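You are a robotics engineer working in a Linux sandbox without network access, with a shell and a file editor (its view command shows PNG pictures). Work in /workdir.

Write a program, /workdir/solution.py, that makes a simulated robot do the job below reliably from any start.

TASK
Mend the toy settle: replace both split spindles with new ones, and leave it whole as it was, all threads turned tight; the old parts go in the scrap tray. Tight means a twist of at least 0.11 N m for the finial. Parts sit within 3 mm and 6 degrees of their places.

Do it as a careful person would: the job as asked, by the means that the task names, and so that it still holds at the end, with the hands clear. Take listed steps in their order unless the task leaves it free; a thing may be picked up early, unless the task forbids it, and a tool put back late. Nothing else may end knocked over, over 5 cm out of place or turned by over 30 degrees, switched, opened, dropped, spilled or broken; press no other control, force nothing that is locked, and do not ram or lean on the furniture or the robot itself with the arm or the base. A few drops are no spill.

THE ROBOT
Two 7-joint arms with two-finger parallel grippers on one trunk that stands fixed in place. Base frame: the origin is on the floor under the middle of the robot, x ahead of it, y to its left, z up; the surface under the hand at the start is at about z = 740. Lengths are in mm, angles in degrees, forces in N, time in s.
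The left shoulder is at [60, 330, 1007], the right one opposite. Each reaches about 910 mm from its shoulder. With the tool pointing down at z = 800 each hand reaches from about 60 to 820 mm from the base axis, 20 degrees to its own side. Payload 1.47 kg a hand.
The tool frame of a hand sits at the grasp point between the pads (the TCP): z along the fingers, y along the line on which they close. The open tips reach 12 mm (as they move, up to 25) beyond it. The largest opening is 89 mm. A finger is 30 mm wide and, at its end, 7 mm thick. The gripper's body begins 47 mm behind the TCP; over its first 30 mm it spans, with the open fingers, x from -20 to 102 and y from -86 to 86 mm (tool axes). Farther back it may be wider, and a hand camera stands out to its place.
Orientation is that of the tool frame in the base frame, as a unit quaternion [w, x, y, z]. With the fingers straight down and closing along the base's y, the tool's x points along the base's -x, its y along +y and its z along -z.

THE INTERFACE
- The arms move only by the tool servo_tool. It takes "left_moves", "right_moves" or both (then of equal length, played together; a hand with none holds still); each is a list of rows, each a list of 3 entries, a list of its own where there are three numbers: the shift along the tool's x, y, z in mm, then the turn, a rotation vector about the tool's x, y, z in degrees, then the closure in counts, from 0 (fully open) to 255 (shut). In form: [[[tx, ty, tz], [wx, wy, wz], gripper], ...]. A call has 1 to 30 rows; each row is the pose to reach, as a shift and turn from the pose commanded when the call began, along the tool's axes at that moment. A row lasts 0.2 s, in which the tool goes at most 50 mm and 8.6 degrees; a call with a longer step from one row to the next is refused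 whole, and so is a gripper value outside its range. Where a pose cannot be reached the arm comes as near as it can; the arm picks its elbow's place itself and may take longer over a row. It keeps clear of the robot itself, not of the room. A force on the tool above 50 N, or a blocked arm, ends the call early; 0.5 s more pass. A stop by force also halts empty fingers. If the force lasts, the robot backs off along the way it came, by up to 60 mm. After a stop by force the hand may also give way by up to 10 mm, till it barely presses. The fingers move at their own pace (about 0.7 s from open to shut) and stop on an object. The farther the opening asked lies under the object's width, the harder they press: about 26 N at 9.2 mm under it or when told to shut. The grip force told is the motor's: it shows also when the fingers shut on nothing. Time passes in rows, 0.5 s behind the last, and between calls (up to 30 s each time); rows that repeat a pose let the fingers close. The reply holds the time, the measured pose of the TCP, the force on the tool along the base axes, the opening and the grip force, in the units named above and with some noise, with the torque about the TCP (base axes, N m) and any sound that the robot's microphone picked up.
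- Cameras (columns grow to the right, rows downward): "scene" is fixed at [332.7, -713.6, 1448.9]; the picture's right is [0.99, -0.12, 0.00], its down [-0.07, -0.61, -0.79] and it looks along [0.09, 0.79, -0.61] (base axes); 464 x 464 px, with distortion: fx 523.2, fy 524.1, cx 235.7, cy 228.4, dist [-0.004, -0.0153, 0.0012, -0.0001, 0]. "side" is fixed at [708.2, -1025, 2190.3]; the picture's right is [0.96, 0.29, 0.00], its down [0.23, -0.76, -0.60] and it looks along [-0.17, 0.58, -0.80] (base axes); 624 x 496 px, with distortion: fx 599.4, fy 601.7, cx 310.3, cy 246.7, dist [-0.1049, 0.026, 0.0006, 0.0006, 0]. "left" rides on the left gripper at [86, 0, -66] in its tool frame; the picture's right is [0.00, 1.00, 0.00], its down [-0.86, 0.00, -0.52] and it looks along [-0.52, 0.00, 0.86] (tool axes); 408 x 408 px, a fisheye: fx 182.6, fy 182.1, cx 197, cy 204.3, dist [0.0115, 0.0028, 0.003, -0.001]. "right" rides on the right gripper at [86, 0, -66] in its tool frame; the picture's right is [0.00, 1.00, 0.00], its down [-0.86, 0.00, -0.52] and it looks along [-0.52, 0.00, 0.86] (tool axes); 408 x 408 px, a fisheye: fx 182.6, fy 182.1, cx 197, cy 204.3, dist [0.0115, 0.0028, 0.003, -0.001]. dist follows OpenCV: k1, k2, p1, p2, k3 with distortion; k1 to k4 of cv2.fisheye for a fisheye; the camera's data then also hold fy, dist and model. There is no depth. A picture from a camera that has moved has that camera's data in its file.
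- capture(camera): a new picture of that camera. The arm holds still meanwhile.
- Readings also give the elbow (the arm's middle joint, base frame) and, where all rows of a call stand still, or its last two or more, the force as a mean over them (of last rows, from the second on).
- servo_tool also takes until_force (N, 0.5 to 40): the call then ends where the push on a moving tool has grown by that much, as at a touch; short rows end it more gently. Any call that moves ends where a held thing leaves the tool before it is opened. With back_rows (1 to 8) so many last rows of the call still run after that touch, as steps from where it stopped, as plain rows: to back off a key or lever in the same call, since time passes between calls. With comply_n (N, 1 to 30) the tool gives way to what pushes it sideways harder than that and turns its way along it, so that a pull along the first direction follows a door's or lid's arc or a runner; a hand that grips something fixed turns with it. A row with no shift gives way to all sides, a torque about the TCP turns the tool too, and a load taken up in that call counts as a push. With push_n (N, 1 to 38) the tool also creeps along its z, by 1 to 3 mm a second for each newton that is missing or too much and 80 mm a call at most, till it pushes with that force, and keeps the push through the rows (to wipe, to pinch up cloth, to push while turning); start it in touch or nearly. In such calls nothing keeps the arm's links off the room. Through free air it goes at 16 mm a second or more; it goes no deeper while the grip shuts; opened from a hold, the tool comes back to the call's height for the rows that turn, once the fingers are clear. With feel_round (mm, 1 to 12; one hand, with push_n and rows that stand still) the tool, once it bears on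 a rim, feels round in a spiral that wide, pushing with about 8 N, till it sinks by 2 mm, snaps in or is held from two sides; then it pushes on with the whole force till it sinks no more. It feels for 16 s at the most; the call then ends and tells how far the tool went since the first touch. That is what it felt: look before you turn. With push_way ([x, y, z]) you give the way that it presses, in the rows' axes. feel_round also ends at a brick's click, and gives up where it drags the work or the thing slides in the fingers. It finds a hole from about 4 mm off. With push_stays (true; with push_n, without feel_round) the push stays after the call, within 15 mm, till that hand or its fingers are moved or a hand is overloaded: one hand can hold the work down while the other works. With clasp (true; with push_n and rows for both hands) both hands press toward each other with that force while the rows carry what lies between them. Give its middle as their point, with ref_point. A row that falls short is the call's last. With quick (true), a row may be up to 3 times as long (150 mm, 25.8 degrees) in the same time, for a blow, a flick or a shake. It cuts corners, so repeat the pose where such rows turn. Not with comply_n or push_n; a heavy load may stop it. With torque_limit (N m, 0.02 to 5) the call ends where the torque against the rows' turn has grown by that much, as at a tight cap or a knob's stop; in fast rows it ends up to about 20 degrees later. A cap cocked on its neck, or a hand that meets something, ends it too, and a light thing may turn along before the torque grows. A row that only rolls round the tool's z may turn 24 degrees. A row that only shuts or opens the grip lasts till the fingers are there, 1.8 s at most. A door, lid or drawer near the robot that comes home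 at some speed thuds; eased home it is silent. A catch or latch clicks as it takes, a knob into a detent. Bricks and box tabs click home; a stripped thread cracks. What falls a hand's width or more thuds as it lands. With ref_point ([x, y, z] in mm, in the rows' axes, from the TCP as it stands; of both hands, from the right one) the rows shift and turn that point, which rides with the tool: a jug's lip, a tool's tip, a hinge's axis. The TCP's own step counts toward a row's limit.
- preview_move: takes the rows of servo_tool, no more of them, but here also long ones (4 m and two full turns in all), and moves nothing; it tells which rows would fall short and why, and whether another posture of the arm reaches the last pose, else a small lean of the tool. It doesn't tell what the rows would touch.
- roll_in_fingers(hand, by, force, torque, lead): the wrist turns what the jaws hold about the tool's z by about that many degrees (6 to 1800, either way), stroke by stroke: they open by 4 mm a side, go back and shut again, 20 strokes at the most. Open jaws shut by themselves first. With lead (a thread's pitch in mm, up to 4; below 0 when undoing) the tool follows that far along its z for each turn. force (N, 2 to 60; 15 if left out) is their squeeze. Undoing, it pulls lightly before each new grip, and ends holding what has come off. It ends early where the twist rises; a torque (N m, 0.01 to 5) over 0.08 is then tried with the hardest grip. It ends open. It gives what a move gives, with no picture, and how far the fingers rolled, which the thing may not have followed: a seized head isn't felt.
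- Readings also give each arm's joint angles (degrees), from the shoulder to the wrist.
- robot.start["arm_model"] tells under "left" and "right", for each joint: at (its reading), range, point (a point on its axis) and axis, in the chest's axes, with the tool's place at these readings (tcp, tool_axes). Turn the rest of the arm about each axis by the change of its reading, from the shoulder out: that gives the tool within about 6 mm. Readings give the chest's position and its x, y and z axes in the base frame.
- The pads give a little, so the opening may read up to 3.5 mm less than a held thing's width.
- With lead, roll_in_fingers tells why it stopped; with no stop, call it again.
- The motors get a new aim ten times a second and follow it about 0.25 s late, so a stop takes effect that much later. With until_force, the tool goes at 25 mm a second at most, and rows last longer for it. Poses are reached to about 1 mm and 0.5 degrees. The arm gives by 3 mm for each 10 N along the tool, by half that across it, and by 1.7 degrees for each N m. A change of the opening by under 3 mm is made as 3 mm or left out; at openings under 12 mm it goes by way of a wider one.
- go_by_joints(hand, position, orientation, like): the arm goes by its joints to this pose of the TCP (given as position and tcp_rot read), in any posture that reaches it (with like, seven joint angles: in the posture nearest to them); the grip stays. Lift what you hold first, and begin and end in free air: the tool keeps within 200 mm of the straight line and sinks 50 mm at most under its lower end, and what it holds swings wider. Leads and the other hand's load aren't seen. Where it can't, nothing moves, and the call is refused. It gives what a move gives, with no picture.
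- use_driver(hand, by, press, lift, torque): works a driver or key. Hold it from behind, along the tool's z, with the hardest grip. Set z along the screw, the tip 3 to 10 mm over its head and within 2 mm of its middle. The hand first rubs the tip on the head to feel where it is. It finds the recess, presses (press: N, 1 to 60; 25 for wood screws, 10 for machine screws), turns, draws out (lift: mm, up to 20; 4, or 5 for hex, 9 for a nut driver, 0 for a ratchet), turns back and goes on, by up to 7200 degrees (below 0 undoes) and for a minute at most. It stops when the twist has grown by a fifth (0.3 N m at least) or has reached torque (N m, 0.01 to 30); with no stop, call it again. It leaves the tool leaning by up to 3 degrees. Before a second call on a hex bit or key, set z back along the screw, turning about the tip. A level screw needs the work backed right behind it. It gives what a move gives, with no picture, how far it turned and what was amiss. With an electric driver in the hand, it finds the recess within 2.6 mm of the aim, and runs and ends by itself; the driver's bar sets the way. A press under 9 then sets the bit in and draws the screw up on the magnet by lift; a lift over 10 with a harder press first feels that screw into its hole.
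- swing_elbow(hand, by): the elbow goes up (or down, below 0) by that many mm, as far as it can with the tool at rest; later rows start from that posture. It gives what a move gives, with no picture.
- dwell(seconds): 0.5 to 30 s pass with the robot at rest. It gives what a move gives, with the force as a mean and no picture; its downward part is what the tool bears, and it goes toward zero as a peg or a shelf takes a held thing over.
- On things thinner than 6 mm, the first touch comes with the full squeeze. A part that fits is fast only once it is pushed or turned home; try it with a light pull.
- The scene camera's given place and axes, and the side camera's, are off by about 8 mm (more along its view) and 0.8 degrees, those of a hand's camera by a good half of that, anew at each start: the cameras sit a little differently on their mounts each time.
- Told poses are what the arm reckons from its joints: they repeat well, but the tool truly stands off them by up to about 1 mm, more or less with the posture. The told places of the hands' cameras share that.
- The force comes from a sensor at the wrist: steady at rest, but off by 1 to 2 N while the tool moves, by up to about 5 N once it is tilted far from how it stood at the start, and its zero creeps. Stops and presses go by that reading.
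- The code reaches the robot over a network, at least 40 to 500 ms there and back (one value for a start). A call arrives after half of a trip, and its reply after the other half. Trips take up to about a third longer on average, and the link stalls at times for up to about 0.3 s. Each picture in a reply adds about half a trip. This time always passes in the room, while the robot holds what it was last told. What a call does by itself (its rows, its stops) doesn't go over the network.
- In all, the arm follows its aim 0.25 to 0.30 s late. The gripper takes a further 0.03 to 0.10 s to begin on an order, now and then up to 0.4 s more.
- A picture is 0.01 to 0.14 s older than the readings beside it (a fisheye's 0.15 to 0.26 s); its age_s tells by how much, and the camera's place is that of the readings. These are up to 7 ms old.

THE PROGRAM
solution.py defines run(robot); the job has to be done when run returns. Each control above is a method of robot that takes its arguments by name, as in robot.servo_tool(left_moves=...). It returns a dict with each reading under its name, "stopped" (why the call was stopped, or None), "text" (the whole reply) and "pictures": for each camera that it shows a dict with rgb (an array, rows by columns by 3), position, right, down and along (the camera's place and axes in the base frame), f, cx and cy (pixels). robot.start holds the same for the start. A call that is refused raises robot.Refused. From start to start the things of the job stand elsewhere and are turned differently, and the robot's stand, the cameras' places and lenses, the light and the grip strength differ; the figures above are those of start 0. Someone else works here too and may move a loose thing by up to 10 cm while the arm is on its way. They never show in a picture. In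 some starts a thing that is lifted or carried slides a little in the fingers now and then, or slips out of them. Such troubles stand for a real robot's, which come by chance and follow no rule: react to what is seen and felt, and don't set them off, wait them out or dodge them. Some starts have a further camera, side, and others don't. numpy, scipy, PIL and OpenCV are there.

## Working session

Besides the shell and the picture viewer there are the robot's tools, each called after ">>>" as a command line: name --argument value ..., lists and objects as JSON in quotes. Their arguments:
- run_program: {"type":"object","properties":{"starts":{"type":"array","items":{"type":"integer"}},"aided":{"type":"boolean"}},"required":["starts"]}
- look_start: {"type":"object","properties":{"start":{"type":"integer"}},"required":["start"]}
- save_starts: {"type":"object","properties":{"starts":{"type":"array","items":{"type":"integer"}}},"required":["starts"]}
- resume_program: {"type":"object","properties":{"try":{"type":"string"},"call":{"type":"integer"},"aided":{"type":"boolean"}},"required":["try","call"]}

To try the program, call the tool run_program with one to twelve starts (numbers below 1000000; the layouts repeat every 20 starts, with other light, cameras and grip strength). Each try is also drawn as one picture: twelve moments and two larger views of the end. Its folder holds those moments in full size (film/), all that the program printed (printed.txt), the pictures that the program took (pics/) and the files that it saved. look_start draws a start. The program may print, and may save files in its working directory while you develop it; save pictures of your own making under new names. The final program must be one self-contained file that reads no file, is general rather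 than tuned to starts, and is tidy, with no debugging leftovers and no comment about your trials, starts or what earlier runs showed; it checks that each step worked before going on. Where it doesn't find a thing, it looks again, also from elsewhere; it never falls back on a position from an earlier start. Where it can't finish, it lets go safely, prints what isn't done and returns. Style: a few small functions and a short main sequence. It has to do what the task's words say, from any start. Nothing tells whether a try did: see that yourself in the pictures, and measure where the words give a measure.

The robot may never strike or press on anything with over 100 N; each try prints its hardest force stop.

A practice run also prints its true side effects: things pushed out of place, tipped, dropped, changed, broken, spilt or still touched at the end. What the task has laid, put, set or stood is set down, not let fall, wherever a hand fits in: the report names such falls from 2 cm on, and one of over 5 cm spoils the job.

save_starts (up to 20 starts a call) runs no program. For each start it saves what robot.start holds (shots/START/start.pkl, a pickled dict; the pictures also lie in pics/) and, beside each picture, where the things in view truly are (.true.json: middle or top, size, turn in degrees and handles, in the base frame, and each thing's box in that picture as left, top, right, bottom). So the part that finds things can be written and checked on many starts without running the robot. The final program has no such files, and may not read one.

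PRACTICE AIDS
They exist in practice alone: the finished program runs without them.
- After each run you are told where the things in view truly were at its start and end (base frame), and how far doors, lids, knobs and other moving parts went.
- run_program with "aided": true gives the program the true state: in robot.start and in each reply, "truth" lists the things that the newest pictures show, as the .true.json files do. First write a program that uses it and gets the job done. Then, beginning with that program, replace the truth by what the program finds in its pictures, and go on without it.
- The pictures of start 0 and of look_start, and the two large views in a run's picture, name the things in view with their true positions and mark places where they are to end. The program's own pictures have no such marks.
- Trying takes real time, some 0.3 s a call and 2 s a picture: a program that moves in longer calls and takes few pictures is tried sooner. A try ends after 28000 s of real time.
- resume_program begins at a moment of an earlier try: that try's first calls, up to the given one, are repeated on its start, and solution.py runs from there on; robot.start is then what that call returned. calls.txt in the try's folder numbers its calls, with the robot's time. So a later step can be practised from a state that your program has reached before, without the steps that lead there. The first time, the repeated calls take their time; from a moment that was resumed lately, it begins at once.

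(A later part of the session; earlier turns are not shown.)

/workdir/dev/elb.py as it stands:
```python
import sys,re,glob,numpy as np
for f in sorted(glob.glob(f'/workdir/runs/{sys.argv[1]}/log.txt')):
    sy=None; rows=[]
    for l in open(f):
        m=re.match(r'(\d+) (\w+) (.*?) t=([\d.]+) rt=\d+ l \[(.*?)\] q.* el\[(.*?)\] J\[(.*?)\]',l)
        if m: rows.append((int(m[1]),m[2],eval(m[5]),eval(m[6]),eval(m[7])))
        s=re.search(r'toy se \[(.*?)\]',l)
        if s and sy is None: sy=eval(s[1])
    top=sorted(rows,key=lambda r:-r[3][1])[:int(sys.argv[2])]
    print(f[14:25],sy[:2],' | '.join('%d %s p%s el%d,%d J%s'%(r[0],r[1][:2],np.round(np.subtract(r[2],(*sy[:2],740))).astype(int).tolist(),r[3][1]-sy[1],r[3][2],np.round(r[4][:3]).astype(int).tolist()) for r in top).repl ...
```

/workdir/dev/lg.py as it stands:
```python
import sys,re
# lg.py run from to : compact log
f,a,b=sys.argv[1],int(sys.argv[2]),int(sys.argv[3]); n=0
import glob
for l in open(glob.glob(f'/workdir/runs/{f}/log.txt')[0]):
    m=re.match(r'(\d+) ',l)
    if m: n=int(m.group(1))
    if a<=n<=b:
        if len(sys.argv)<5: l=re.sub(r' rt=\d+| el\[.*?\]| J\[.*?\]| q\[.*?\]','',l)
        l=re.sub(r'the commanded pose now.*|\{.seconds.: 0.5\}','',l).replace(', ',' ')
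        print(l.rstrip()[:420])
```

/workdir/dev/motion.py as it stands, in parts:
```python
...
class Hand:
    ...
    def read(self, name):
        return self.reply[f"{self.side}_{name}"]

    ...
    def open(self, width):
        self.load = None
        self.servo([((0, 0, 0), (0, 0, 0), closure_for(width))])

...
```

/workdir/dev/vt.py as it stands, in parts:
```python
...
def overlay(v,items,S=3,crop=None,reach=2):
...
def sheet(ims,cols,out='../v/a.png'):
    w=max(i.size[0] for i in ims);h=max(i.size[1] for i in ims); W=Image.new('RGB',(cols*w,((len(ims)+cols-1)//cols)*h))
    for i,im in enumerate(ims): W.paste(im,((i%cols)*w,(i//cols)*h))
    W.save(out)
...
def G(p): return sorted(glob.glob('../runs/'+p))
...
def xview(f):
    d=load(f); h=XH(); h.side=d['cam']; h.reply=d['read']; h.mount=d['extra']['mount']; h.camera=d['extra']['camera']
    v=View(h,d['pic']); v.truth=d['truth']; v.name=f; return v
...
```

>>> run_program --starts '[36,37,39,40,43,27,45,46,47,48,49,50]' --aided true

```text
start 36: the program ran to its end; ended at 862 s after 474 calls; force stops 0; side effects: none; picture: runs/021_start36/film.png
truly, at the start (base frame, mm): toy settle seat middle [410.0, 40.0, 841.0], turned -90.0 degrees; cream spindle middle [446.0, 112.0, 867.0], turned -90.0 degrees; cream spindle middle [523.0, 293.0, 805.0], turned -89.0 degrees; cream spindle middle [446.0, 40.0, 867.0], turned -90.0 degrees; cream spindle middle [446.0, 4.0, 867.0], turned -90.0 degrees; cream spindle middle [523.0, 243.0, 805.0], turned -89.0 degrees; crest rail middle [446.0, 40.0, 928.0], turned -90.0 degrees; finial middle [446.0, 148.0, 950.0], turned -90.0 degrees; finial middle [446.0, -68.0, 950.0], turned -90.0 degrees; split spindle middle [446.0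, 76.0, 867.0], turned -90.0 degrees; split spindle middle [446.0, -32.0, 867.0], turned -90.0 degrees; scrap top [549.0, -211.0, 745.0], turned -78.0 degrees; stubby wax brush middle [315.0, -300.0, 783.0], turned -90.0 degrees; spindle block middle [523.0, 268.0, 753.0], turned -89.0 degrees
truly, at the end (base frame, mm): toy settle seat middle [410.0, 40.0, 841.0], turned -90.0 degrees; cream spindle middle [446.0, 112.0, 867.0], turned -90.0 degrees; cream spindle middle [446.0, -32.0, 867.0], turned -75.0 degrees; cream spindle middle [446.0, 40.0, 867.0], turned -90.0 degrees; cream spindle middle [446.0, 4.0, 867.0], turned -90.0 degrees; cream spindle middle [446.0, 76.0, 867.0], turned -75.0 degrees; crest rail middle [446.0, 41.0, 928.0], turned -90.0 degrees; finial middle [446.0, 148.0, 950.0], turned 8.0 degrees; finial middle [446.0, -68.0, 950.0], turned 24.0 degrees; split spindle middle [541.0, -196.0, 753.0], turned -78.0 degrees; split spindle middle [548.0, -229.0, 753.0], turned -80.0 degrees; scrap top [549.0, -211.0, 745.0], turned -78.0 degrees; spindle block middle [523.0, 268.0, 753.0], turned -89.0 degrees; scrap tray middle [549.0, -211.0, 755.0], turned -78.0 degrees; stubby wax brush middle [315.0, -300.0, 783.0], turned -90.0 degrees; wooden clothes peg middle [575.0, 358.0, 748.0], turned -88.0 degrees
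done
t 861.9 calls 474 real 1349

start 37: the program ran to its end; ended at 815 s after 469 calls; force stops 0; side effects: none; picture: runs/021_start37/film.png
truly, at the start (base frame, mm): toy settle seat middle [460.0, 140.0, 841.0], turned -90.0 degrees; cream spindle middle [496.0, 212.0, 867.0], turned -90.0 degrees; cream spindle middle [540.0, 395.0, 805.0], turned -90.0 degrees; cream spindle middle [496.0, 140.0, 867.0], turned -90.0 degrees; cream spindle middle [496.0, 104.0, 867.0], turned -90.0 degrees; cream spindle middle [540.0, 345.0, 805.0], turned -90.0 degrees; crest rail middle [496.0, 140.0, 928.0], turned -90.0 degrees; finial middle [496.0, 248.0, 950.0], turned -90.0 degrees; finial middle [496.0, 32.0, 950.0], turned -90.0 degrees; split spindle middle [496.0, 176.0, 867.0], turned -90.0 degrees; split spindle middle [496.0, 68.0, 867.0], turned -90.0 degrees; scrap top [606.0, -134.0, 745.0], turned -55.0 degrees; stubby wax brush middle [365.0, -200.0, 783.0], turned -90.0 degrees; brown wax pot middle [405.0, -260.0, 766.0], turned -90.0 degrees; wax pot lid middle [320.0, -260.0, 746.0], turned -90.0 degrees; spindle block middle [540.0, 370.0, 753.0], turned -90.0 degrees
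truly, at the end (base frame, mm): toy settle seat middle [461.0, 138.0, 841.0], turned -90.0 degrees; cream spindle middle [497.0, 209.0, 867.0], turned -90.0 degrees; cream spindle middle [497.0, 65.0, 867.0], turned -76.0 degrees; cream spindle middle [497.0, 138.0, 867.0], turned -90.0 degrees; cream spindle middle [497.0, 102.0, 867.0], turned -90.0 degrees; cream spindle middle [497.0, 173.0, 867.0], turned -75.0 degrees; crest rail middle [496.0, 138.0, 928.0], turned -90.0 degrees; finial middle [497.0, 246.0, 950.0], turned 26.0 degrees; finial middle [497.0, 30.0, 950.0], turned 24.0 degrees; split spindle middle [595.0, -124.0, 753.0], turned -55.0 degrees; split spindle middle [615.0, -153.0, 752.0], turned -55.0 degrees; scrap top [606.0, -134.0, 745.0], turned -55.0 degrees; spindle block middle [540.0, 370.0, 753.0], turned -90.0 degrees; scrap tray middle [606.0, -134.0, 755.0], turned -55.0 degrees; stubby wax brush middle [365.0, -200.0, 783.0], turned -90.0 degrees; leaflet middle [806.0, 207.0, 873.0], turned -79.0 degrees
done
t 815.4 calls 469 real 1299

start 39: the program ran to its end; ended at 346 s after 203 calls; force stops 0; side effects: none; picture: runs/021_start39/film.png
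truly, at the start (base frame, mm): toy settle seat middle [410.0, 40.0, 841.0], turned -90.0 degrees; cream spindle middle [446.0, 112.0, 867.0], turned -90.0 degrees; cream spindle middle [515.0, 293.0, 805.0], turned -83.0 degrees; cream spindle middle [446.0, 40.0, 867.0], turned -90.0 degrees; cream spindle middle [446.0, 4.0, 867.0], turned -90.0 degrees; cream spindle middle [522.0, 243.0, 805.0], turned -83.0 degrees; crest rail middle [446.0, 40.0, 928.0], turned -90.0 degrees; finial middle [446.0, 148.0, 950.0], turned -90.0 degrees; finial middle [446.0, -68.0, 950.0], turned -90.0 degrees; split spindle middle [446.0, 76.0, 867.0], turned -90.0 degrees; split spindle middle [446.0, -32.0, 867.0], turned -90.0 degrees; scrap top [495.0, -228.0, 745.0], turned -84.0 degrees; stubby wax brush middle [315.0, -300.0, 783.0], turned -90.0 degrees; scrap tray middle [495.0, -228.0, 755.0], turned -84.0 degrees; brown wax pot middle [355.0, -360.0, 766.0], turned -90.0 degrees; spindle block middle [519.0, 268.0, 753.0], turned -83.0 degrees
truly, at the end (base frame, mm): toy settle seat middle [411.0, 41.0, 841.0], turned -90.0 degrees; cream spindle middle [447.0, 112.0, 867.0], turned -90.0 degrees; cream spindle middle [515.0, 293.0, 805.0], turned -83.0 degrees; cream spindle middle [447.0, 41.0, 867.0], turned -90.0 degrees; cream spindle middle [447.0, 5.0, 867.0], turned -90.0 degrees; cream spindle middle [522.0, 243.0, 805.0], turned -83.0 degrees; crest rail middle [266.0, -60.0, 760.0], turned -90.0 degrees; finial middle [378.0, 133.0, 844.0], turned 111.0 degrees; finial middle [378.0, -51.0, 844.0], turned 131.0 degrees; split spindle middle [447.0, 76.0, 867.0], turned -90.0 degrees; split spindle middle [307.0, -150.0, 762.0], turned -87.0 degrees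; scrap top [495.0, -228.0, 745.0], turned -84.0 degrees; scrap tray middle [495.0, -228.0, 755.0], turned -84.0 degrees; stubby wax brush middle [315.0, -300.0, 783.0], turned -90.0 degrees; brown wax pot middle [355.0, -360.0, 766.0], turned -90.0 degrees; wax pot lid middle [270.0, -360.0, 746.0], turned -90.0 degrees
   (trouble t=339.8 call 197: a part slipped out of the right hand in go.servo.check_load)
not finished: a part slipped out of the right hand
t 345.7 calls 203 real 594

start 40: the program ran to its end; ended at 878 s after 517 calls; force stops 0; side effects: none; picture: runs/021_start40/film.png
truly, at the start (base frame, mm): toy settle seat middle [410.0, 40.0, 841.0], turned -90.0 degrees; cream spindle middle [446.0, 112.0, 867.0], turned -90.0 degrees; cream spindle middle [490.0, 295.0, 805.0], turned -90.0 degrees; cream spindle middle [446.0, 40.0, 867.0], turned -90.0 degrees; cream spindle middle [446.0, 4.0, 867.0], turned -90.0 degrees; cream spindle middle [490.0, 245.0, 805.0], turned -90.0 degrees; crest rail middle [446.0, 40.0, 928.0], turned -90.0 degrees; finial middle [446.0, 148.0, 950.0], turned -90.0 degrees; finial middle [446.0, -68.0, 950.0], turned -90.0 degrees; split spindle middle [446.0, 76.0, 867.0], turned -90.0 degrees; split spindle middle [446.0, -32.0, 867.0], turned -90.0 degrees; scrap top [517.0, -221.0, 745.0], turned -75.0 degrees; stubby wax brush middle [315.0, -300.0, 783.0], turned -90.0 degrees; scrap tray middle [517.0, -221.0, 755.0], turned -75.0 degrees; brown wax pot middle [355.0, -360.0, 766.0], turned -90.0 degrees
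truly, at the end (base frame, mm): toy settle seat middle [409.0, 40.0, 841.0], turned -90.0 degrees; cream spindle middle [446.0, 112.0, 867.0], turned -90.0 degrees; cream spindle middle [445.0, -32.0, 867.0], turned -76.0 degrees; cream spindle middle [445.0, 40.0, 867.0], turned -90.0 degrees; cream spindle middle [445.0, 4.0, 867.0], turned -90.0 degrees; cream spindle middle [446.0, 76.0, 867.0], turned -75.0 degrees; crest rail middle [445.0, 40.0, 928.0], turned -90.0 degrees; finial middle [446.0, 148.0, 950.0], turned 20.0 degrees; finial middle [445.0, -68.0, 950.0], turned 18.0 degrees; split spindle middle [508.0, -204.0, 753.0], turned -74.0 degrees; split spindle middle [520.0, -253.0, 753.0], turned 106.0 degrees; scrap top [517.0, -221.0, 745.0], turned -75.0 degrees; spindle block middle [490.0, 270.0, 753.0], turned -90.0 degrees; scrap tray middle [517.0, -221.0, 755.0], turned -75.0 degrees; leaflet middle [739.0, 90.0, 873.0], turned -77.0 degrees; stubby wax brush middle [315.0, -300.0, 783.0], turned -90.0 degrees
   (trouble t=832.5 call 478: the finial does not get tight in attempt.tighten_finials.tighten)
the finial does not get tight; trying again
done
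t 877.9 calls 517 real 1406

start 43: the program ran to its end; ended at 833 s after 484 calls; force stops 0; side effects: none; picture: runs/021_start43/film.png
truly, at the start (base frame, mm): toy settle seat middle [410.0, 40.0, 841.0], turned -90.0 degrees; cream spindle middle [446.0, 112.0, 867.0], turned -90.0 degrees; cream spindle middle [523.0, 281.0, 805.0], turned -84.0 degrees; cream spindle middle [446.0, 40.0, 867.0], turned -90.0 degrees; cream spindle middle [446.0, 4.0, 867.0], turned -90.0 degrees; cream spindle middle [528.0, 232.0, 805.0], turned -84.0 degrees; crest rail middle [446.0, 40.0, 928.0], turned -90.0 degrees; finial middle [446.0, 148.0, 950.0], turned -90.0 degrees; finial middle [446.0, -68.0, 950.0], turned -90.0 degrees; split spindle middle [446.0, 76.0, 867.0], turned -90.0 degrees; split spindle middle [446.0, -32.0, 867.0], turned -90.0 degrees; scrap top [575.0, -246.0, 745.0], turned -70.0 degrees
truly, at the end (base frame, mm): toy settle seat middle [411.0, 40.0, 841.0], turned -92.0 degrees; cream spindle middle [449.0, 111.0, 867.0], turned -91.0 degrees; cream spindle middle [445.0, -33.0, 867.0], turned -77.0 degrees; cream spindle middle [447.0, 39.0, 867.0], turned -92.0 degrees; cream spindle middle [446.0, 4.0, 867.0], turned -92.0 degrees; cream spindle middle [448.0, 76.0, 867.0], turned -76.0 degrees; crest rail middle [447.0, 39.0, 928.0], turned -92.0 degrees; finial middle [450.0, 147.0, 950.0], turned 26.0 degrees; finial middle [444.0, -68.0, 950.0], turned 15.0 degrees; split spindle middle [564.0, -231.0, 753.0], turned -70.0 degrees; split spindle middle [576.0, -263.0, 753.0], turned -71.0 degrees; scrap top [575.0, -246.0, 745.0], turned -70.0 degrees; spindle block middle [525.0, 256.0, 753.0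], turned -84.0 degrees; scrap tray middle [575.0, -246.0, 755.0], turned -70.0 degrees; stubby wax brush middle [315.0, -300.0, 783.0], turned -90.0 degrees; wooden clothes peg middle [575.0, 358.0, 748.0], turned -88.0 degrees
done
t 833.0 calls 484 real 1324

start 27: the program ran to its end; ended at 826 s after 474 calls; force stops 0; side effects: none; picture: runs/021_start27/film.png
truly, at the start (base frame, mm): toy settle seat middle [460.0, 40.0, 841.0], turned -90.0 degrees; cream spindle middle [496.0, 112.0, 867.0], turned -90.0 degrees; cream spindle middle [540.0, 295.0, 805.0], turned -90.0 degrees; cream spindle middle [496.0, 40.0, 867.0], turned -90.0 degrees; cream spindle middle [496.0, 4.0, 867.0], turned -90.0 degrees; cream spindle middle [540.0, 245.0, 805.0], turned -90.0 degrees; crest rail middle [496.0, 40.0, 928.0], turned -90.0 degrees; finial middle [496.0, 148.0, 950.0], turned -90.0 degrees; finial middle [496.0, -68.0, 950.0], turned -90.0 degrees; split spindle middle [496.0, 76.0, 867.0], turned -90.0 degrees; split spindle middle [496.0, -32.0, 867.0], turned -90.0 degrees; scrap top [558.0, -253.0, 745.0], turned -97.0 degrees
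truly, at the end (base frame, mm): toy settle seat middle [461.0, 39.0, 841.0], turned -91.0 degrees; cream spindle middle [498.0, 111.0, 867.0], turned -91.0 degrees; cream spindle middle [496.0, -33.0, 867.0], turned -77.0 degrees; cream spindle middle [497.0, 39.0, 867.0], turned -91.0 degrees; cream spindle middle [496.0, 3.0, 867.0], turned -91.0 degrees; cream spindle middle [497.0, 75.0, 867.0], turned -77.0 degrees; crest rail middle [496.0, 38.0, 928.0], turned -91.0 degrees; finial middle [498.0, 147.0, 950.0], turned 27.0 degrees; finial middle [495.0, -69.0, 950.0], turned 26.0 degrees; split spindle middle [556.0, -234.0, 753.0], turned -96.0 degrees; split spindle middle [553.0, -265.0, 753.0], turned -96.0 degrees; scrap top [558.0, -253.0, 745.0], turned -97.0 degrees; spindle block middle [540.0, 270.0, 753.0], turned -90.0 degrees; scrap tray middle [558.0, -253.0, 755.0], turned -97.0 degrees; stubby wax brush middle [365.0, -300.0, 783.0], turned -90.0 degrees; leaflet middle [797.0, 7.0, 873.0], turned -84.0 degrees
done
t 826.5 calls 474 real 1301

start 45: the program ran to its end; ended at 818 s after 472 calls; force stops 0; side effects: none; picture: runs/021_start45/film.png
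truly, at the start (base frame, mm): toy settle seat middle [410.0, 40.0, 841.0], turned -90.0 degrees; cream spindle middle [446.0, 112.0, 867.0], turned -90.0 degrees; cream spindle middle [528.0, 280.0, 805.0], turned -93.0 degrees; cream spindle middle [446.0, 40.0, 867.0], turned -90.0 degrees; cream spindle middle [446.0, 4.0, 867.0], turned -90.0 degrees; cream spindle middle [525.0, 230.0, 805.0], turned -93.0 degrees; crest rail middle [446.0, 40.0, 928.0], turned -90.0 degrees; finial middle [446.0, 148.0, 950.0], turned -90.0 degrees; finial middle [446.0, -68.0, 950.0], turned -90.0 degrees; split spindle middle [446.0, 76.0, 867.0], turned -90.0 degrees; split spindle middle [446.0, -32.0, 867.0], turned -90.0 degrees; scrap top [491.0, -232.0, 745.0], turned -88.0 degrees; stubby wax brush middle [315.0, -300.0, 783.0], turned -90.0 degrees; scrap tray middle [491.0, -232.0, 755.0], turned -88.0 degrees; brown wax pot middle [355.0, -360.0, 766.0], turned -90.0 degrees; wax pot lid middle [270.0, -360.0, 746.0], turned -90.0 degrees
truly, at the end (base frame, mm): toy settle seat middle [412.0, 38.0, 841.0], turned -90.0 degrees; cream spindle middle [447.0, 109.0, 867.0], turned -90.0 degrees; cream spindle middle [448.0, -35.0, 867.0], turned -76.0 degrees; cream spindle middle [447.0, 38.0, 867.0], turned -90.0 degrees; cream spindle middle [447.0, 2.0, 867.0], turned -90.0 degrees; cream spindle middle [448.0, 73.0, 867.0], turned -75.0 degrees; crest rail middle [447.0, 38.0, 928.0], turned -90.0 degrees; finial middle [447.0, 146.0, 950.0], turned 25.0 degrees; finial middle [448.0, -70.0, 950.0], turned 22.0 degrees; split spindle middle [486.0, -216.0, 753.0], turned -88.0 degrees; split spindle middle [488.0, -250.0, 753.0], turned -89.0 degrees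; scrap top [491.0, -232.0, 745.0], turned -88.0 degrees; spindle block middle [527.0, 255.0, 753.0], turned -94.0 degrees; scrap tray middle [491.0, -232.0, 755.0], turned -88.0 degrees; stubby wax brush middle [315.0, -300.0, 783.0], turned -90.0 degrees; leaflet middle [767.0, 156.0, 873.0], turned -93.0 degrees
done
t 818.1 calls 472 real 1268

start 46: the program ran to its end; ended at 879 s after 483 calls; force stops 0; side effects: none; picture: runs/021_start46/film.png
truly, at the start (base frame, mm): toy settle seat middle [410.0, 90.0, 841.0], turned -90.0 degrees; cream spindle middle [446.0, 162.0, 867.0], turned -90.0 degrees; cream spindle middle [497.0, 344.0, 805.0], turned -88.0 degrees; cream spindle middle [446.0, 90.0, 867.0], turned -90.0 degrees; cream spindle middle [446.0, 54.0, 867.0], turned -90.0 degrees; cream spindle middle [498.0, 294.0, 805.0], turned -88.0 degrees; crest rail middle [446.0, 90.0, 928.0], turned -90.0 degrees; finial middle [446.0, 198.0, 950.0], turned -90.0 degrees; finial middle [446.0, -18.0, 950.0], turned -90.0 degrees; split spindle middle [446.0, 126.0, 867.0], turned -90.0 degrees; split spindle middle [446.0, 18.0, 867.0], turned -90.0 degrees; scrap top [532.0, -157.0, 745.0], turned -77.0 degrees; stubby wax brush middle [315.0, -250.0, 783.0], turned -90.0 degrees; scrap tray middle [532.0, -157.0, 755.0], turned -77.0 degrees; brown wax pot middle [355.0, -310.0, 766.0], turned -90.0 degrees
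truly, at the end (base frame, mm): toy settle seat middle [412.0, 89.0, 841.0], turned -88.0 degrees; cream spindle middle [446.0, 161.0, 867.0], turned -88.0 degrees; cream spindle middle [450.0, 18.0, 867.0], turned -74.0 degrees; cream spindle middle [448.0, 90.0, 867.0], turned -89.0 degrees; cream spindle middle [449.0, 54.0, 867.0], turned -89.0 degrees; cream spindle middle [447.0, 126.0, 867.0], turned -74.0 degrees; crest rail middle [448.0, 90.0, 928.0], turned -88.0 degrees; finial middle [445.0, 198.0, 950.0], turned 8.0 degrees; finial middle [451.0, -18.0, 950.0], turned 26.0 degrees; split spindle middle [522.0, -136.0, 752.0], turned -76.0 degrees; split spindle middle [530.0, -169.0, 752.0], turned -78.0 degrees; scrap top [532.0, -157.0, 745.0], turned -77.0 degrees; spindle block middle [498.0, 319.0, 753.0], turned -88.0 degrees; scrap tray middle [532.0, -157.0, 755.0], turned -77.0 degrees; stubby wax brush middle [315.0, -250.0, 783.0], turned -90.0 degrees; leaflet middle [757.0, 67.0, 873.0], turned -96.0 degrees
done
t 879.3 calls 483 real 1306

start 47: the program ran to its end; ended at 872 s after 522 calls; force stops 0; side effects: none; picture: runs/021_start47/film.png
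truly, at the start (base frame, mm): toy settle seat middle [460.0, 40.0, 841.0], turned -90.0 degrees; cream spindle middle [496.0, 112.0, 867.0], turned -90.0 degrees; cream spindle middle [540.0, 295.0, 805.0], turned -90.0 degrees; cream spindle middle [496.0, 40.0, 867.0], turned -90.0 degrees; cream spindle middle [496.0, 4.0, 867.0], turned -90.0 degrees; cream spindle middle [540.0, 245.0, 805.0], turned -90.0 degrees; crest rail middle [496.0, 40.0, 928.0], turned -90.0 degrees; finial middle [496.0, 148.0, 950.0], turned -90.0 degrees; finial middle [496.0, -68.0, 950.0], turned -90.0 degrees; split spindle middle [496.0, 76.0, 867.0], turned -90.0 degrees; split spindle middle [496.0, -32.0, 867.0], turned -90.0 degrees; scrap top [558.0, -253.0, 745.0], turned -97.0 degrees; stubby wax brush middle [365.0, -300.0, 783.0], turned -90.0 degrees
truly, at the end (base frame, mm): toy settle seat middle [462.0, 41.0, 841.0], turned -90.0 degrees; cream spindle middle [499.0, 112.0, 867.0], turned -90.0 degrees; cream spindle middle [498.0, -32.0, 867.0], turned -75.0 degrees; cream spindle middle [498.0, 41.0, 867.0], turned -90.0 degrees; cream spindle middle [498.0, 5.0, 867.0], turned -90.0 degrees; cream spindle middle [499.0, 77.0, 867.0], turned -76.0 degrees; crest rail middle [498.0, 41.0, 928.0], turned -90.0 degrees; finial middle [499.0, 148.0, 950.0], turned 164.0 degrees; finial middle [498.0, -68.0, 950.0], turned 22.0 degrees; split spindle middle [556.0, -238.0, 753.0], turned -97.0 degrees; split spindle middle [552.0, -269.0, 753.0], turned -98.0 degrees; scrap top [558.0, -253.0, 745.0], turned -97.0 degrees; spindle block middle [540.0, 270.0, 753.0], turned -90.0 degrees; scrap tray middle [558.0, -253.0, 755.0], turned -97.0 degrees; leaflet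 middle [797.0, 7.0, 873.0], turned -84.0 degrees; stubby wax brush middle [365.0, -300.0, 783.0], turned -90.0 degrees
   (trouble t=740.7 call 453: the finial does not take the thread in attempt.put_on_finial)
the finial does not take the thread; trying again
done
t 872.4 calls 522 real 1313

start 48: the program ran to its end; ended at 896 s after 465 calls; force stops 0; side effects: none; picture: runs/021_start48/film.png
truly, at the start (base frame, mm): toy settle seat middle [510.0, 40.0, 841.0], turned -90.0 degrees; cream spindle middle [546.0, 112.0, 867.0], turned -90.0 degrees; cream spindle middle [590.0, 295.0, 805.0], turned -90.0 degrees; cream spindle middle [546.0, 40.0, 867.0], turned -90.0 degrees; cream spindle middle [546.0, 4.0, 867.0], turned -90.0 degrees; cream spindle middle [590.0, 245.0, 805.0], turned -90.0 degrees; crest rail middle [546.0, 40.0, 928.0], turned -90.0 degrees; finial middle [546.0, 148.0, 950.0], turned -90.0 degrees; finial middle [546.0, -68.0, 950.0], turned -90.0 degrees; split spindle middle [546.0, 76.0, 867.0], turned -90.0 degrees; split spindle middle [546.0, -32.0, 867.0], turned -90.0 degrees; scrap top [674.0, -229.0, 745.0], turned -103.0 degrees; stubby wax brush middle [415.0, -300.0, 783.0], turned -90.0 degrees
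truly, at the end (base frame, mm): toy settle seat middle [511.0, 41.0, 841.0], turned -91.0 degrees; cream spindle middle [548.0, 112.0, 867.0], turned -90.0 degrees; cream spindle middle [547.0, -32.0, 867.0], turned -76.0 degrees; cream spindle middle [547.0, 40.0, 867.0], turned -90.0 degrees; cream spindle middle [547.0, 5.0, 867.0], turned -90.0 degrees; cream spindle middle [548.0, 77.0, 867.0], turned -75.0 degrees; crest rail middle [547.0, 40.0, 928.0], turned -91.0 degrees; finial middle [548.0, 148.0, 950.0], turned 25.0 degrees; finial middle [546.0, -68.0, 950.0], turned 23.0 degrees; split spindle middle [674.0, -215.0, 753.0], turned -103.0 degrees; split spindle middle [665.0, -249.0, 752.0], turned -104.0 degrees; scrap top [675.0, -229.0, 745.0], turned -103.0 degrees; spindle block middle [590.0, 270.0, 753.0], turned -90.0 degrees; leaflet middle [824.0, 115.0, 873.0], turned -94.0 degrees; scrap tray middle [675.0, -229.0, 755.0], turned -103.0 degrees; stubby wax brush middle [415.0, -300.0, 783.0], turned -90.0 degrees
done
t 895.7 calls 465 real 1349

start 49: the program ran to its end; ended at 846 s after 495 calls; force stops 0; side effects: none; picture: runs/021_start49/film.png
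truly, at the start (base frame, mm): toy settle seat middle [410.0, 40.0, 841.0], turned -90.0 degrees; cream spindle middle [446.0, 112.0, 867.0], turned -90.0 degrees; cream spindle middle [490.0, 295.0, 805.0], turned -90.0 degrees; cream spindle middle [446.0, 40.0, 867.0], turned -90.0 degrees; cream spindle middle [446.0, 4.0, 867.0], turned -90.0 degrees; cream spindle middle [490.0, 245.0, 805.0], turned -90.0 degrees; crest rail middle [446.0, 40.0, 928.0], turned -90.0 degrees; finial middle [446.0, 148.0, 950.0], turned -90.0 degrees; finial middle [446.0, -68.0, 950.0], turned -90.0 degrees; split spindle middle [446.0, 76.0, 867.0], turned -90.0 degrees; split spindle middle [446.0, -32.0, 867.0], turned -90.0 degrees; scrap top [515.0, -221.0, 745.0], turned -94.0 degrees; spindle block middle [490.0, 270.0, 753.0], turned -90.0 degrees
truly, at the end (base frame, mm): toy settle seat middle [413.0, 41.0, 841.0], turned -90.0 degrees; cream spindle middle [450.0, 112.0, 867.0], turned -90.0 degrees; cream spindle middle [449.0, -31.0, 867.0], turned -89.0 degrees; cream spindle middle [449.0, 41.0, 867.0], turned -90.0 degrees; cream spindle middle [449.0, 5.0, 867.0], turned -90.0 degrees; cream spindle middle [450.0, 76.0, 867.0], turned -75.0 degrees; crest rail middle [449.0, 41.0, 928.0], turned -90.0 degrees; finial middle [450.0, 149.0, 950.0], turned 12.0 degrees; finial middle [449.0, -67.0, 950.0], turned 13.0 degrees; split spindle middle [512.0, -207.0, 753.0], turned -95.0 degrees; split spindle middle [510.0, -240.0, 753.0], turned -95.0 degrees; scrap top [515.0, -221.0, 745.0], turned -94.0 degrees; spindle block middle [490.0, 270.0, 753.0], turned -90.0 degrees; scrap tray middle [515.0, -221.0, 755.0], turned -94.0 degrees; stubby wax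 brush middle [315.0, -300.0, 783.0], turned -90.0 degrees; wooden clothes peg middle [575.0, 358.0, 748.0], turned -88.0 degrees
   (trouble t=581.4 call 354: the rail does not go down in attempt.put_on_rail)
the rail does not go down; trying again
done
t 845.5 calls 495 real 1299

start 50: the program ran to its end; ended at 316 s after 178 calls; force stops 1, the hardest at 50 N; side effects: none; picture: runs/021_start50/film.png
truly, at the start (base frame, mm): toy settle seat middle [410.0, 40.0, 841.0], turned -90.0 degrees; cream spindle middle [446.0, 112.0, 867.0], turned -90.0 degrees; cream spindle middle [490.0, 295.0, 805.0], turned -90.0 degrees; cream spindle middle [446.0, 40.0, 867.0], turned -90.0 degrees; cream spindle middle [446.0, 4.0, 867.0], turned -90.0 degrees; cream spindle middle [490.0, 245.0, 805.0], turned -90.0 degrees; crest rail middle [446.0, 40.0, 928.0], turned -90.0 degrees; finial middle [446.0, 148.0, 950.0], turned -90.0 degrees; finial middle [446.0, -68.0, 950.0], turned -90.0 degrees; split spindle middle [446.0, 76.0, 867.0], turned -90.0 degrees; split spindle middle [446.0, -32.0, 867.0], turned -90.0 degrees; scrap top [498.0, -206.0, 745.0], turned -94.0 degrees; stubby wax brush middle [315.0, -300.0, 783.0], turned -90.0 degrees
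truly, at the end (base frame, mm): toy settle seat middle [411.0, 40.0, 841.0], turned -90.0 degrees; cream spindle middle [447.0, 112.0, 867.0], turned -90.0 degrees; cream spindle middle [490.0, 295.0, 805.0], turned -90.0 degrees; cream spindle middle [447.0, 40.0, 867.0], turned -90.0 degrees; cream spindle middle [447.0, 4.0, 867.0], turned -90.0 degrees; cream spindle middle [490.0, 245.0, 805.0], turned -90.0 degrees; crest rail middle [267.0, -35.0, 760.0], turned -91.0 degrees; finial middle [379.0, 132.0, 844.0], turned 111.0 degrees; finial middle [379.0, -52.0, 844.0], turned 130.0 degrees; split spindle middle [447.0, 76.0, 867.0], turned -90.0 degrees; split spindle middle [447.0, -32.0, 867.0], turned -90.0 degrees; scrap top [498.0, -206.0, 745.0], turned -94.0 degrees; stubby wax brush middle [315.0, -300.0, 783.0], turned -90.0 degrees; brown wax pot middle [355.0, -360.0, 766.0], turned -90.0 degrees; white wax pot middle [355.0, -440.0, 766.0], turned -90.0 degrees; yellow wax pot middle [355.0, -520.0, 766.0], turned -90.0 degrees
   (trouble t=303.3 call 171: the left hand was stopped on its way: stopped in row 6 (left hand): the force on the tool passed its limit at 50 N (the readings are from after the stop); the commanded pose is now the measured one in attempt.take_off_rail.go)
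the left hand was stopped on its way: stopped in row 6 (left hand): the force on the tool passed its limit at 50 N (the readings are from after the stop); the commanded pose is now the measured one; trying again
   (trouble t=310.2 call 172: a part slipped out of the left hand in go.servo.check_load)
not finished: a part slipped out of the left hand
t 316.1 calls 178 real 508
```

```bash
cd /workdir; python3 dev/held.py '021*'; python3 dev/elb.py '021*' 3; python3 dev/lg.py 021_start50 160 174 1
```

```text
021_start27/log.txt
021_start36/log.txt
   SLIDE 335 585.6 crest dist 13.7 -> 17.8 tilt 0 -> 0 [  0.   -0.1 -17.8]
021_start37/log.txt
021_start39/log.txt
   NOTE 197 stopped in row 15 (right hand): the held thing left the tool; the commanded pose is now the measured one
   !!! TROUBLE ('a part slipped out of the right hand',) in go.servo.check_load
021_start40/log.txt
   !!! TROUBLE ('the finial does not get tight',) in attempt.tighten_finials.tighten
021_start43/log.txt
021_start45/log.txt
   SLIDE 169 296.8 crest dist 14.3 -> 18.4 tilt 0 -> 0 [ -0.3  -0.9 -18.4]
021_start46/log.txt
021_start47/log.txt
   !!! TROUBLE ('the finial does not take the thread',) in attempt.put_on_finial
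021_start48/log.txt
021_start49/log.txt
   SLIDE 343 556.1 crest dist 14.3 -> 18.0 tilt 1 -> 0 [ -0.3   0.2 -18. ]
   !!! TROUBLE ('the rail does not go down',) in attempt.put_on_rail
021_start50/log.txt
   NOTE 171 stops so far: 1, the hardest at 50 N | stopped in row 6 (left hand): the force on the tool passed its limit at 50 N (the readings are from after the stop); the commanded pose is now the measured one
   !!! TROUBLE ('the left hand was stopped on its way: stopped in row 6 (left hand): the force on the tool passed its limit at 50 N (the readings are from after the stop); the commanded pose is now the m
   NOTE 172 stops so far: 1, the hardest at 50 N
   !!! TROUBLE ('a part slipped out of the left hand',) in go.servo.check_load
   NOTE 173 stops so far: 1, the hardest at 50 N
   NOTE 174 stops so far: 1, the hardest at 50 N
   NOTE 176 stops so far: 1, the hardest at 50 N
021_start27 (460, 40) 1 dw p[-120,155,431] el425,1272 J[75,-36,-30] | 394 go p[-32,92,315] el294,1304 J[27,-12,1] | 396 dw p[-32,93,265] el291,1305 J[27,-11,1]
021_start36 (410, 40) 1 dw p[-46,105,391] el349,1297 J[50,-23,-14] | 159 se p[-35,91,314] el319,1300 J[32,-21,0] | 393 go p[-34,91,315] el317,1300 J[32,-21,0]
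021_start37 (460, 140) 1 dw p[-114,166,397] el374,1234 J[67,-48,-34] | 324 go p[-143,-102,315] el217,1302 J[47,-18,2] | 326 dw p[-143,-102,265] el214,1303 J[46,-17,2]
021_start39 (410, 40) 1 dw p[-61,138,412] el392,1284 J[62,-30,-23] | 160 se p[-32,92,315] el317,1299 J[32,-20,0] | 149 se p[-32,92,260] el315,1301 J[31,-19,0]
021_start40 (410, 40) 1 dw p[-43,96,431] el355,1297 J[66,-21,-25] | 159 se p[-35,92,314] el319,1298 J[32,-21,0] | 393 go p[-34,92,315] el318,1300 J[32,-21,0]
021_start43 (410, 40) 1 dw p[-67,149,460] el394,1285 J[68,-29,-26] | 407 go p[-30,93,315] el319,1299 J[33,-20,-1] | 408 se p[-29,94,265] el317,1300 J[33,-19,-1]
021_start45 (410, 40) 1 dw p[-46,105,429] el338,1298 J[47,-21,-12] | 397 go p[-33,92,315] el318,1300 J[31,-21,1] | 159 se p[-32,90,316] el317,1300 J[31,-20,1]
021_start46 (410, 90) 1 dw p[-80,121,475] el338,1285 J[58,-30,-20] | 160 se p[-33,92,315] el278,1294 J[27,-26,-2] | 149 se p[-34,92,260] el274,1294 J[26,-25,-1]
021_start47 (460, 40) 1 dw p[-110,136,458] el357,1295 J[52,-24,-16] | 430 go p[-31,94,315] el295,1304 J[30,-12,-1] | 431 se p[-32,94,265] el294,1305 J[30,-11,-1]
021_start48 (510, 40) 1 dw p[-166,146,412] el417,1276 J[71,-34,-28] | 4 se p[57,260,320] el285,1293 J[4,6,-1] | 3 go p[57,260,320] el284,1293 J[4,6,0]
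021_start49 (410, 40) 1 dw p[-44,98,425] el354,1297 J[63,-22,-23] | 356 se p[-128,0,314] el336,1298 J[50,-22,2] | 357 se p[-128,0,250] el333,1300 J[52,-21,0]
021_start50 (410, 40) 1 dw p[-49,112,459] el339,1299 J[51,-20,-15] | 159 se p[-32,92,315] el318,1300 J[32,-20,0] | 148 se p[-34,92,260] el315,1300 J[31,-20,1]
160 go_by {'position': [446.52656335617644 39.24409615639373 1055.0] 'orientation': [0.0 -0.7056669550597927 0.7085436814598239 0.0] 'like': [36.94836162128707 0.8271231509999816 -1.188565522124458e-15 101.475371634699 -0.001803484690329572 77.691792805726 -53.294937261182945]} t=285.7 rt=469 l [446.4 39.0 1054.8] q[0.0 -0.706 0.708 -0.001] F[0.3 0.1 0.3] T[0.0 0.05 0.02] w45.1/0.2 el[104.9 297.0 1299.2] J[30.4 0.7 6
161 servo  t=286.7 rt=470 l [446.4 39.4 1010.5] q[0.0 -0.706 0.708 -0.001] F[0.4 0.1 0.1] T[0.01 0.06 0.02] w45.1/0.2 el[106.9 295.1 1299.1] J[30.2 1.1 6.8 108.4 -0.1 70.3 -53.1]
162 dwell  t=287.8 rt=471 l [446.4 39.5 1010.7] q[0.0 -0.706 0.708 -0.001] F[0.3 0.0 0.1] T[0.02 0.05 0.02] w45.1/0.0 el[107.1 296.1 1298.9] J[30.2 1.1 6.7 108.5 -0.1 70.3 -53.2]
163 capture left snap_023_take_off_rail.hover.find
      fit seen_in SETTLE [410.9 39.9 740.0] [0.0 -0.0 -0.4] 0.58
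      fit seen_in SETTLE [410.9 39.9 740.0] [-0.0 -0.0 -0.4] 0.58
      fit seen_in SETTLE [410.7 15.8 740.0] [0.0 -0.0 -0.5] 0.42
      fit seen_in SETTLE [410.9 41.0 740.0] [0.0 -0.0 -0.4] 0.47
      fit seen_in SETTLE [410.6 -1.6 740.0] [0.0 -0.0 -0.5] 0.31
164 servo {'until_force': 5} t=291.5 rt=475 l [446.8 39.5 942.1] q[0.0 -0.703 0.711 0.0] F[0.2 0.0 -0.1] T[0.01 0.04 0.02] w45.1/0.2 el[119.9 288.1 1295.9] J[30.0 4.1 7.0 116.4 -0.5 59.6 -53.3]
      T spindl [490 270 753] -90 0
165 dwell  t=292.6 rt=476 l [446.8 39.5 942.3] q[0.0 -0.703 0.711 0.0] F[0.1 0.0 -0.1] T[0.01 0.02 0.01] w45.1/0.0 el[119.9 288.1 1295.9] J[30.0 4.1 7.0 116.4 -0.5 59.6 -53.3]
166 capture left snap_024_attempt.take_off_rail
      fit confirm SETTLE [410.9 40.1 740.0] [0.0 -0.0 -0.4] 0.57
167 servo  t=294.2 rt=479 l [446.5 40.1 942.1] q[0.0 -0.703 0.711 0.0] F[0.2 0.2 0.3] T[0.02 0.03 0.08] w24.1/23.0 el[118.9 288.0 1296.0] J[30.0 4.0 7.0 116.5 -0.5 59.5 -53.3]
      T finial [379 -52 844] 130 0; split  [447 -32 867] -90 0
168 servo {'until_force': 5} t=296.6 rt=483 l [446.5 40.0 987.2] q[0.0 -0.703 0.711 0.0] F[0.2 0.0 -1.3] T[0.01 0.04 0.02] w24.1/22.5 el[109.9 294.0 1297.9] J[29.8 1.9 7.2 111.4 -0.2 66.7 -53.6]
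      T crest  [447 40 973] -90 0
169 servo  t=297.9 rt=485 l [410.8 40.2 989.1] q[0.0 -0.703 0.711 0.0] F[0.3 0.3 -1.1] T[-0.03 0.06 0.02] w24.1/22.9 el[85.1 306.2 1303.0] J[30.8 -3.6 8.5 117.3 0.6 66.3 -51.6]
      T crest  [411 40 975] -90 0; spindl [490 270 753] -90 0
170 servo  t=301.6 rt=491 l [270.4 -9.0 824.3] q[0.0 -0.703 0.711 0.0] F[0.1 0.2 -1.4] T[-0.01 0.02 0.02] w24.1/22.5 el[90.8 283.0 1299.0] J[39.1 0.8 19.1 142.6 -0.4 36.7 -32.2]
      T crest  [271 -9 810] -90 0; scrap  [498 -206 755] -94 0
171 servo  t=303.3 rt=493 l [266.6 -44.1 804.8] q[-0.001 -0.703 0.711 -0.001] F[0.2 -0.5 0.1] T[0.05 0.04 0.02] w24.4/0.2 el[112.9 253.0 1289.8] J[48.2 8.3 12.8 137.4 -3.2 34.5 -27.3] stops so far: 1 the hardest at 50 N | stopped in row 6 (left hand): the force on the tool passed its limit at 50 N (the readings are from after the stop); the commanded pose is now the measured one
      T crest  [266 -35 760] -91 0
!!! TROUBLE ('the left hand was stopped on its way: stopped in row 6 (left hand): the force on the tool passed its limit at 50 N (the readings are from after the stop); the commanded pose is now the measured one',) in attempt.take_off_rail.go
172 servo  t=310.2 rt=500 l [266.7 -45.0 1054.4] q[0.0 -0.703 0.711 0.0] F[0.2 -0.1 -0.2] T[0.04 0.04 0.02] w0.0/18.4 el[49.8 323.1 1304.0] J[46.3 -10.2 13.5 113.2 2.5 76.7 -31.6] stops so far: 1 the hardest at 50 N
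      T crest  [267 -35 760] -91 0
!!! TROUBLE ('a part slipped out of the left hand',) in go.servo.check_load
173 dwell {'seconds': 3} t=313.8 rt=502 l [266.7 -45.1 1054.3] q[0.0 -0.703 0.711 0.0] F[0.2 0.0 -0.3] T[0.02 0.03 0.02] w0.0/18.9 el[49.8 323.1 1304.0] J[46.4 -10.2 13.5 113.2 2.5 76.7 -31.6] stops so far: 1 the hardest at 50 N
174 dwell  t=314.9 rt=504 l [266.7 -45.1 1054.3] q[0.0 -0.703 0.711 0.0] F[0.2 -0.1 -0.3] T[0.03 0.03 0.02] w0.0/18.6 el[49.8 323.1 1304.0] J[46.4 -10.2 13.5 113.2 2.5 76.7 -31.6] stops so far: 1 the hardest at 50 N
```

```bash
cd /workdir; cat dev/tq.py; python3 dev/tq.py '021*'
```

```text
import sys,re,glob,numpy as np
from scipy.spatial.transform import Rotation as R
for f in sorted(glob.glob(f'/workdir/runs/{sys.argv[1]}/log.txt')):
    on=False; out=''; sy=None; fy=None
    for l in open(f):
        m=re.match(r'(\d+) (\w+) (.*?) t=([\d.]+) rt=\d+ l \[(.*?)\] q\[(.*?)\] F\[(.*?)\] T\[(.*?)\] w([\d.]+)',l)
        if m:
            q=eval(m[6]); M=R.from_quat([*q[1:],q[0]]).as_matrix(); yaw=np.degrees(np.arctan2(M[1,0],M[0,0])); T=eval(m[8]); w=float(m[9]); pos=eval(m[5])
            if 'torque grew' in l: on=True; out=f'{f[14:25]} {m[1]} stop T{T[2]} |'; y0=None
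            elif on:
                if w>44: on=False; print(out)
                else:
                    if y0 is None: y0=yaw
                    out+=f' {(y0-yaw+180)%360-180:.0f}:{T[2]}'
        elif l.startswith('      T') and on:
            s=re.search(r'toy se \[.*?\] (-?\d+)',l)
            fi=[x for x in re.findall(r'finial \[(.*?)\] (-?\d+)',l) if np.hypot(*(np.array(eval(x[0]))-pos)[:2])<8]
            out+='('+(f's{s[1]} ' if s else '')+(f'f{fi[0][1]}' if fi else '')+')' if s or fi else ''
021_start27 389 stop T-0.02 |(s-90 f49) 0:0.01(s-91 f49) 0:0.0
021_start36 388 stop T-0.03 |(f48) 0:0.0 0:0.01
021_start37 389 stop T-0.02 |(f43) 0:0.0 0:0.01
021_start40 388 stop T-0.05 |(f45) 0:0.0 0:0.0
021_start43 402 stop T-0.05 |(s-91 f28) 0:0.0 0:-0.01
021_start45 392 stop T-0.06 |(s-90 f44) 0:-0.01(f45) 0:0.01
021_start46 397 stop T0.01 |(s-89 f47) 0:0.02 0:0.03
021_start47 425 stop T-0.04 |(s-90 f37) 0:0.01 0:0.01
021_start48 386 stop T-0.07 |(s-91 f43) 0:0.0 0:-0.01
021_start49 410 stop T-0.11 |(s-90 f26) 0:0.0 0:0.0
```

```bash
cd /workdir/dev; cat > m1.py <<'E'
exec(open('vt.py').read())
fs=[G('021_start39/snap*')[-2],G('020_start28/snap*')[-3],G('019_start19/snap*')[-3],G('020_start35/snap*')[-3],G('019_start34/snap*')[-3],G('021_start50/snap*')[-3]]
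print(fs)
ims=[overlay(xview(f),[],S=1.5 and 1).resize((612,612),Image.BICUBIC) for f in fs]
sheet(ims,3)
E
python3 m1.py
```

```text
['../runs/021_start39/snap_029_.pkl', '../runs/020_start28/snap_047_.pkl', '../runs/019_start19/snap_036_.pkl', '../runs/020_start35/snap_025_.pkl', '../runs/019_start34/snap_020_.pkl', '../runs/021_start50/snap_025_.pkl']
```

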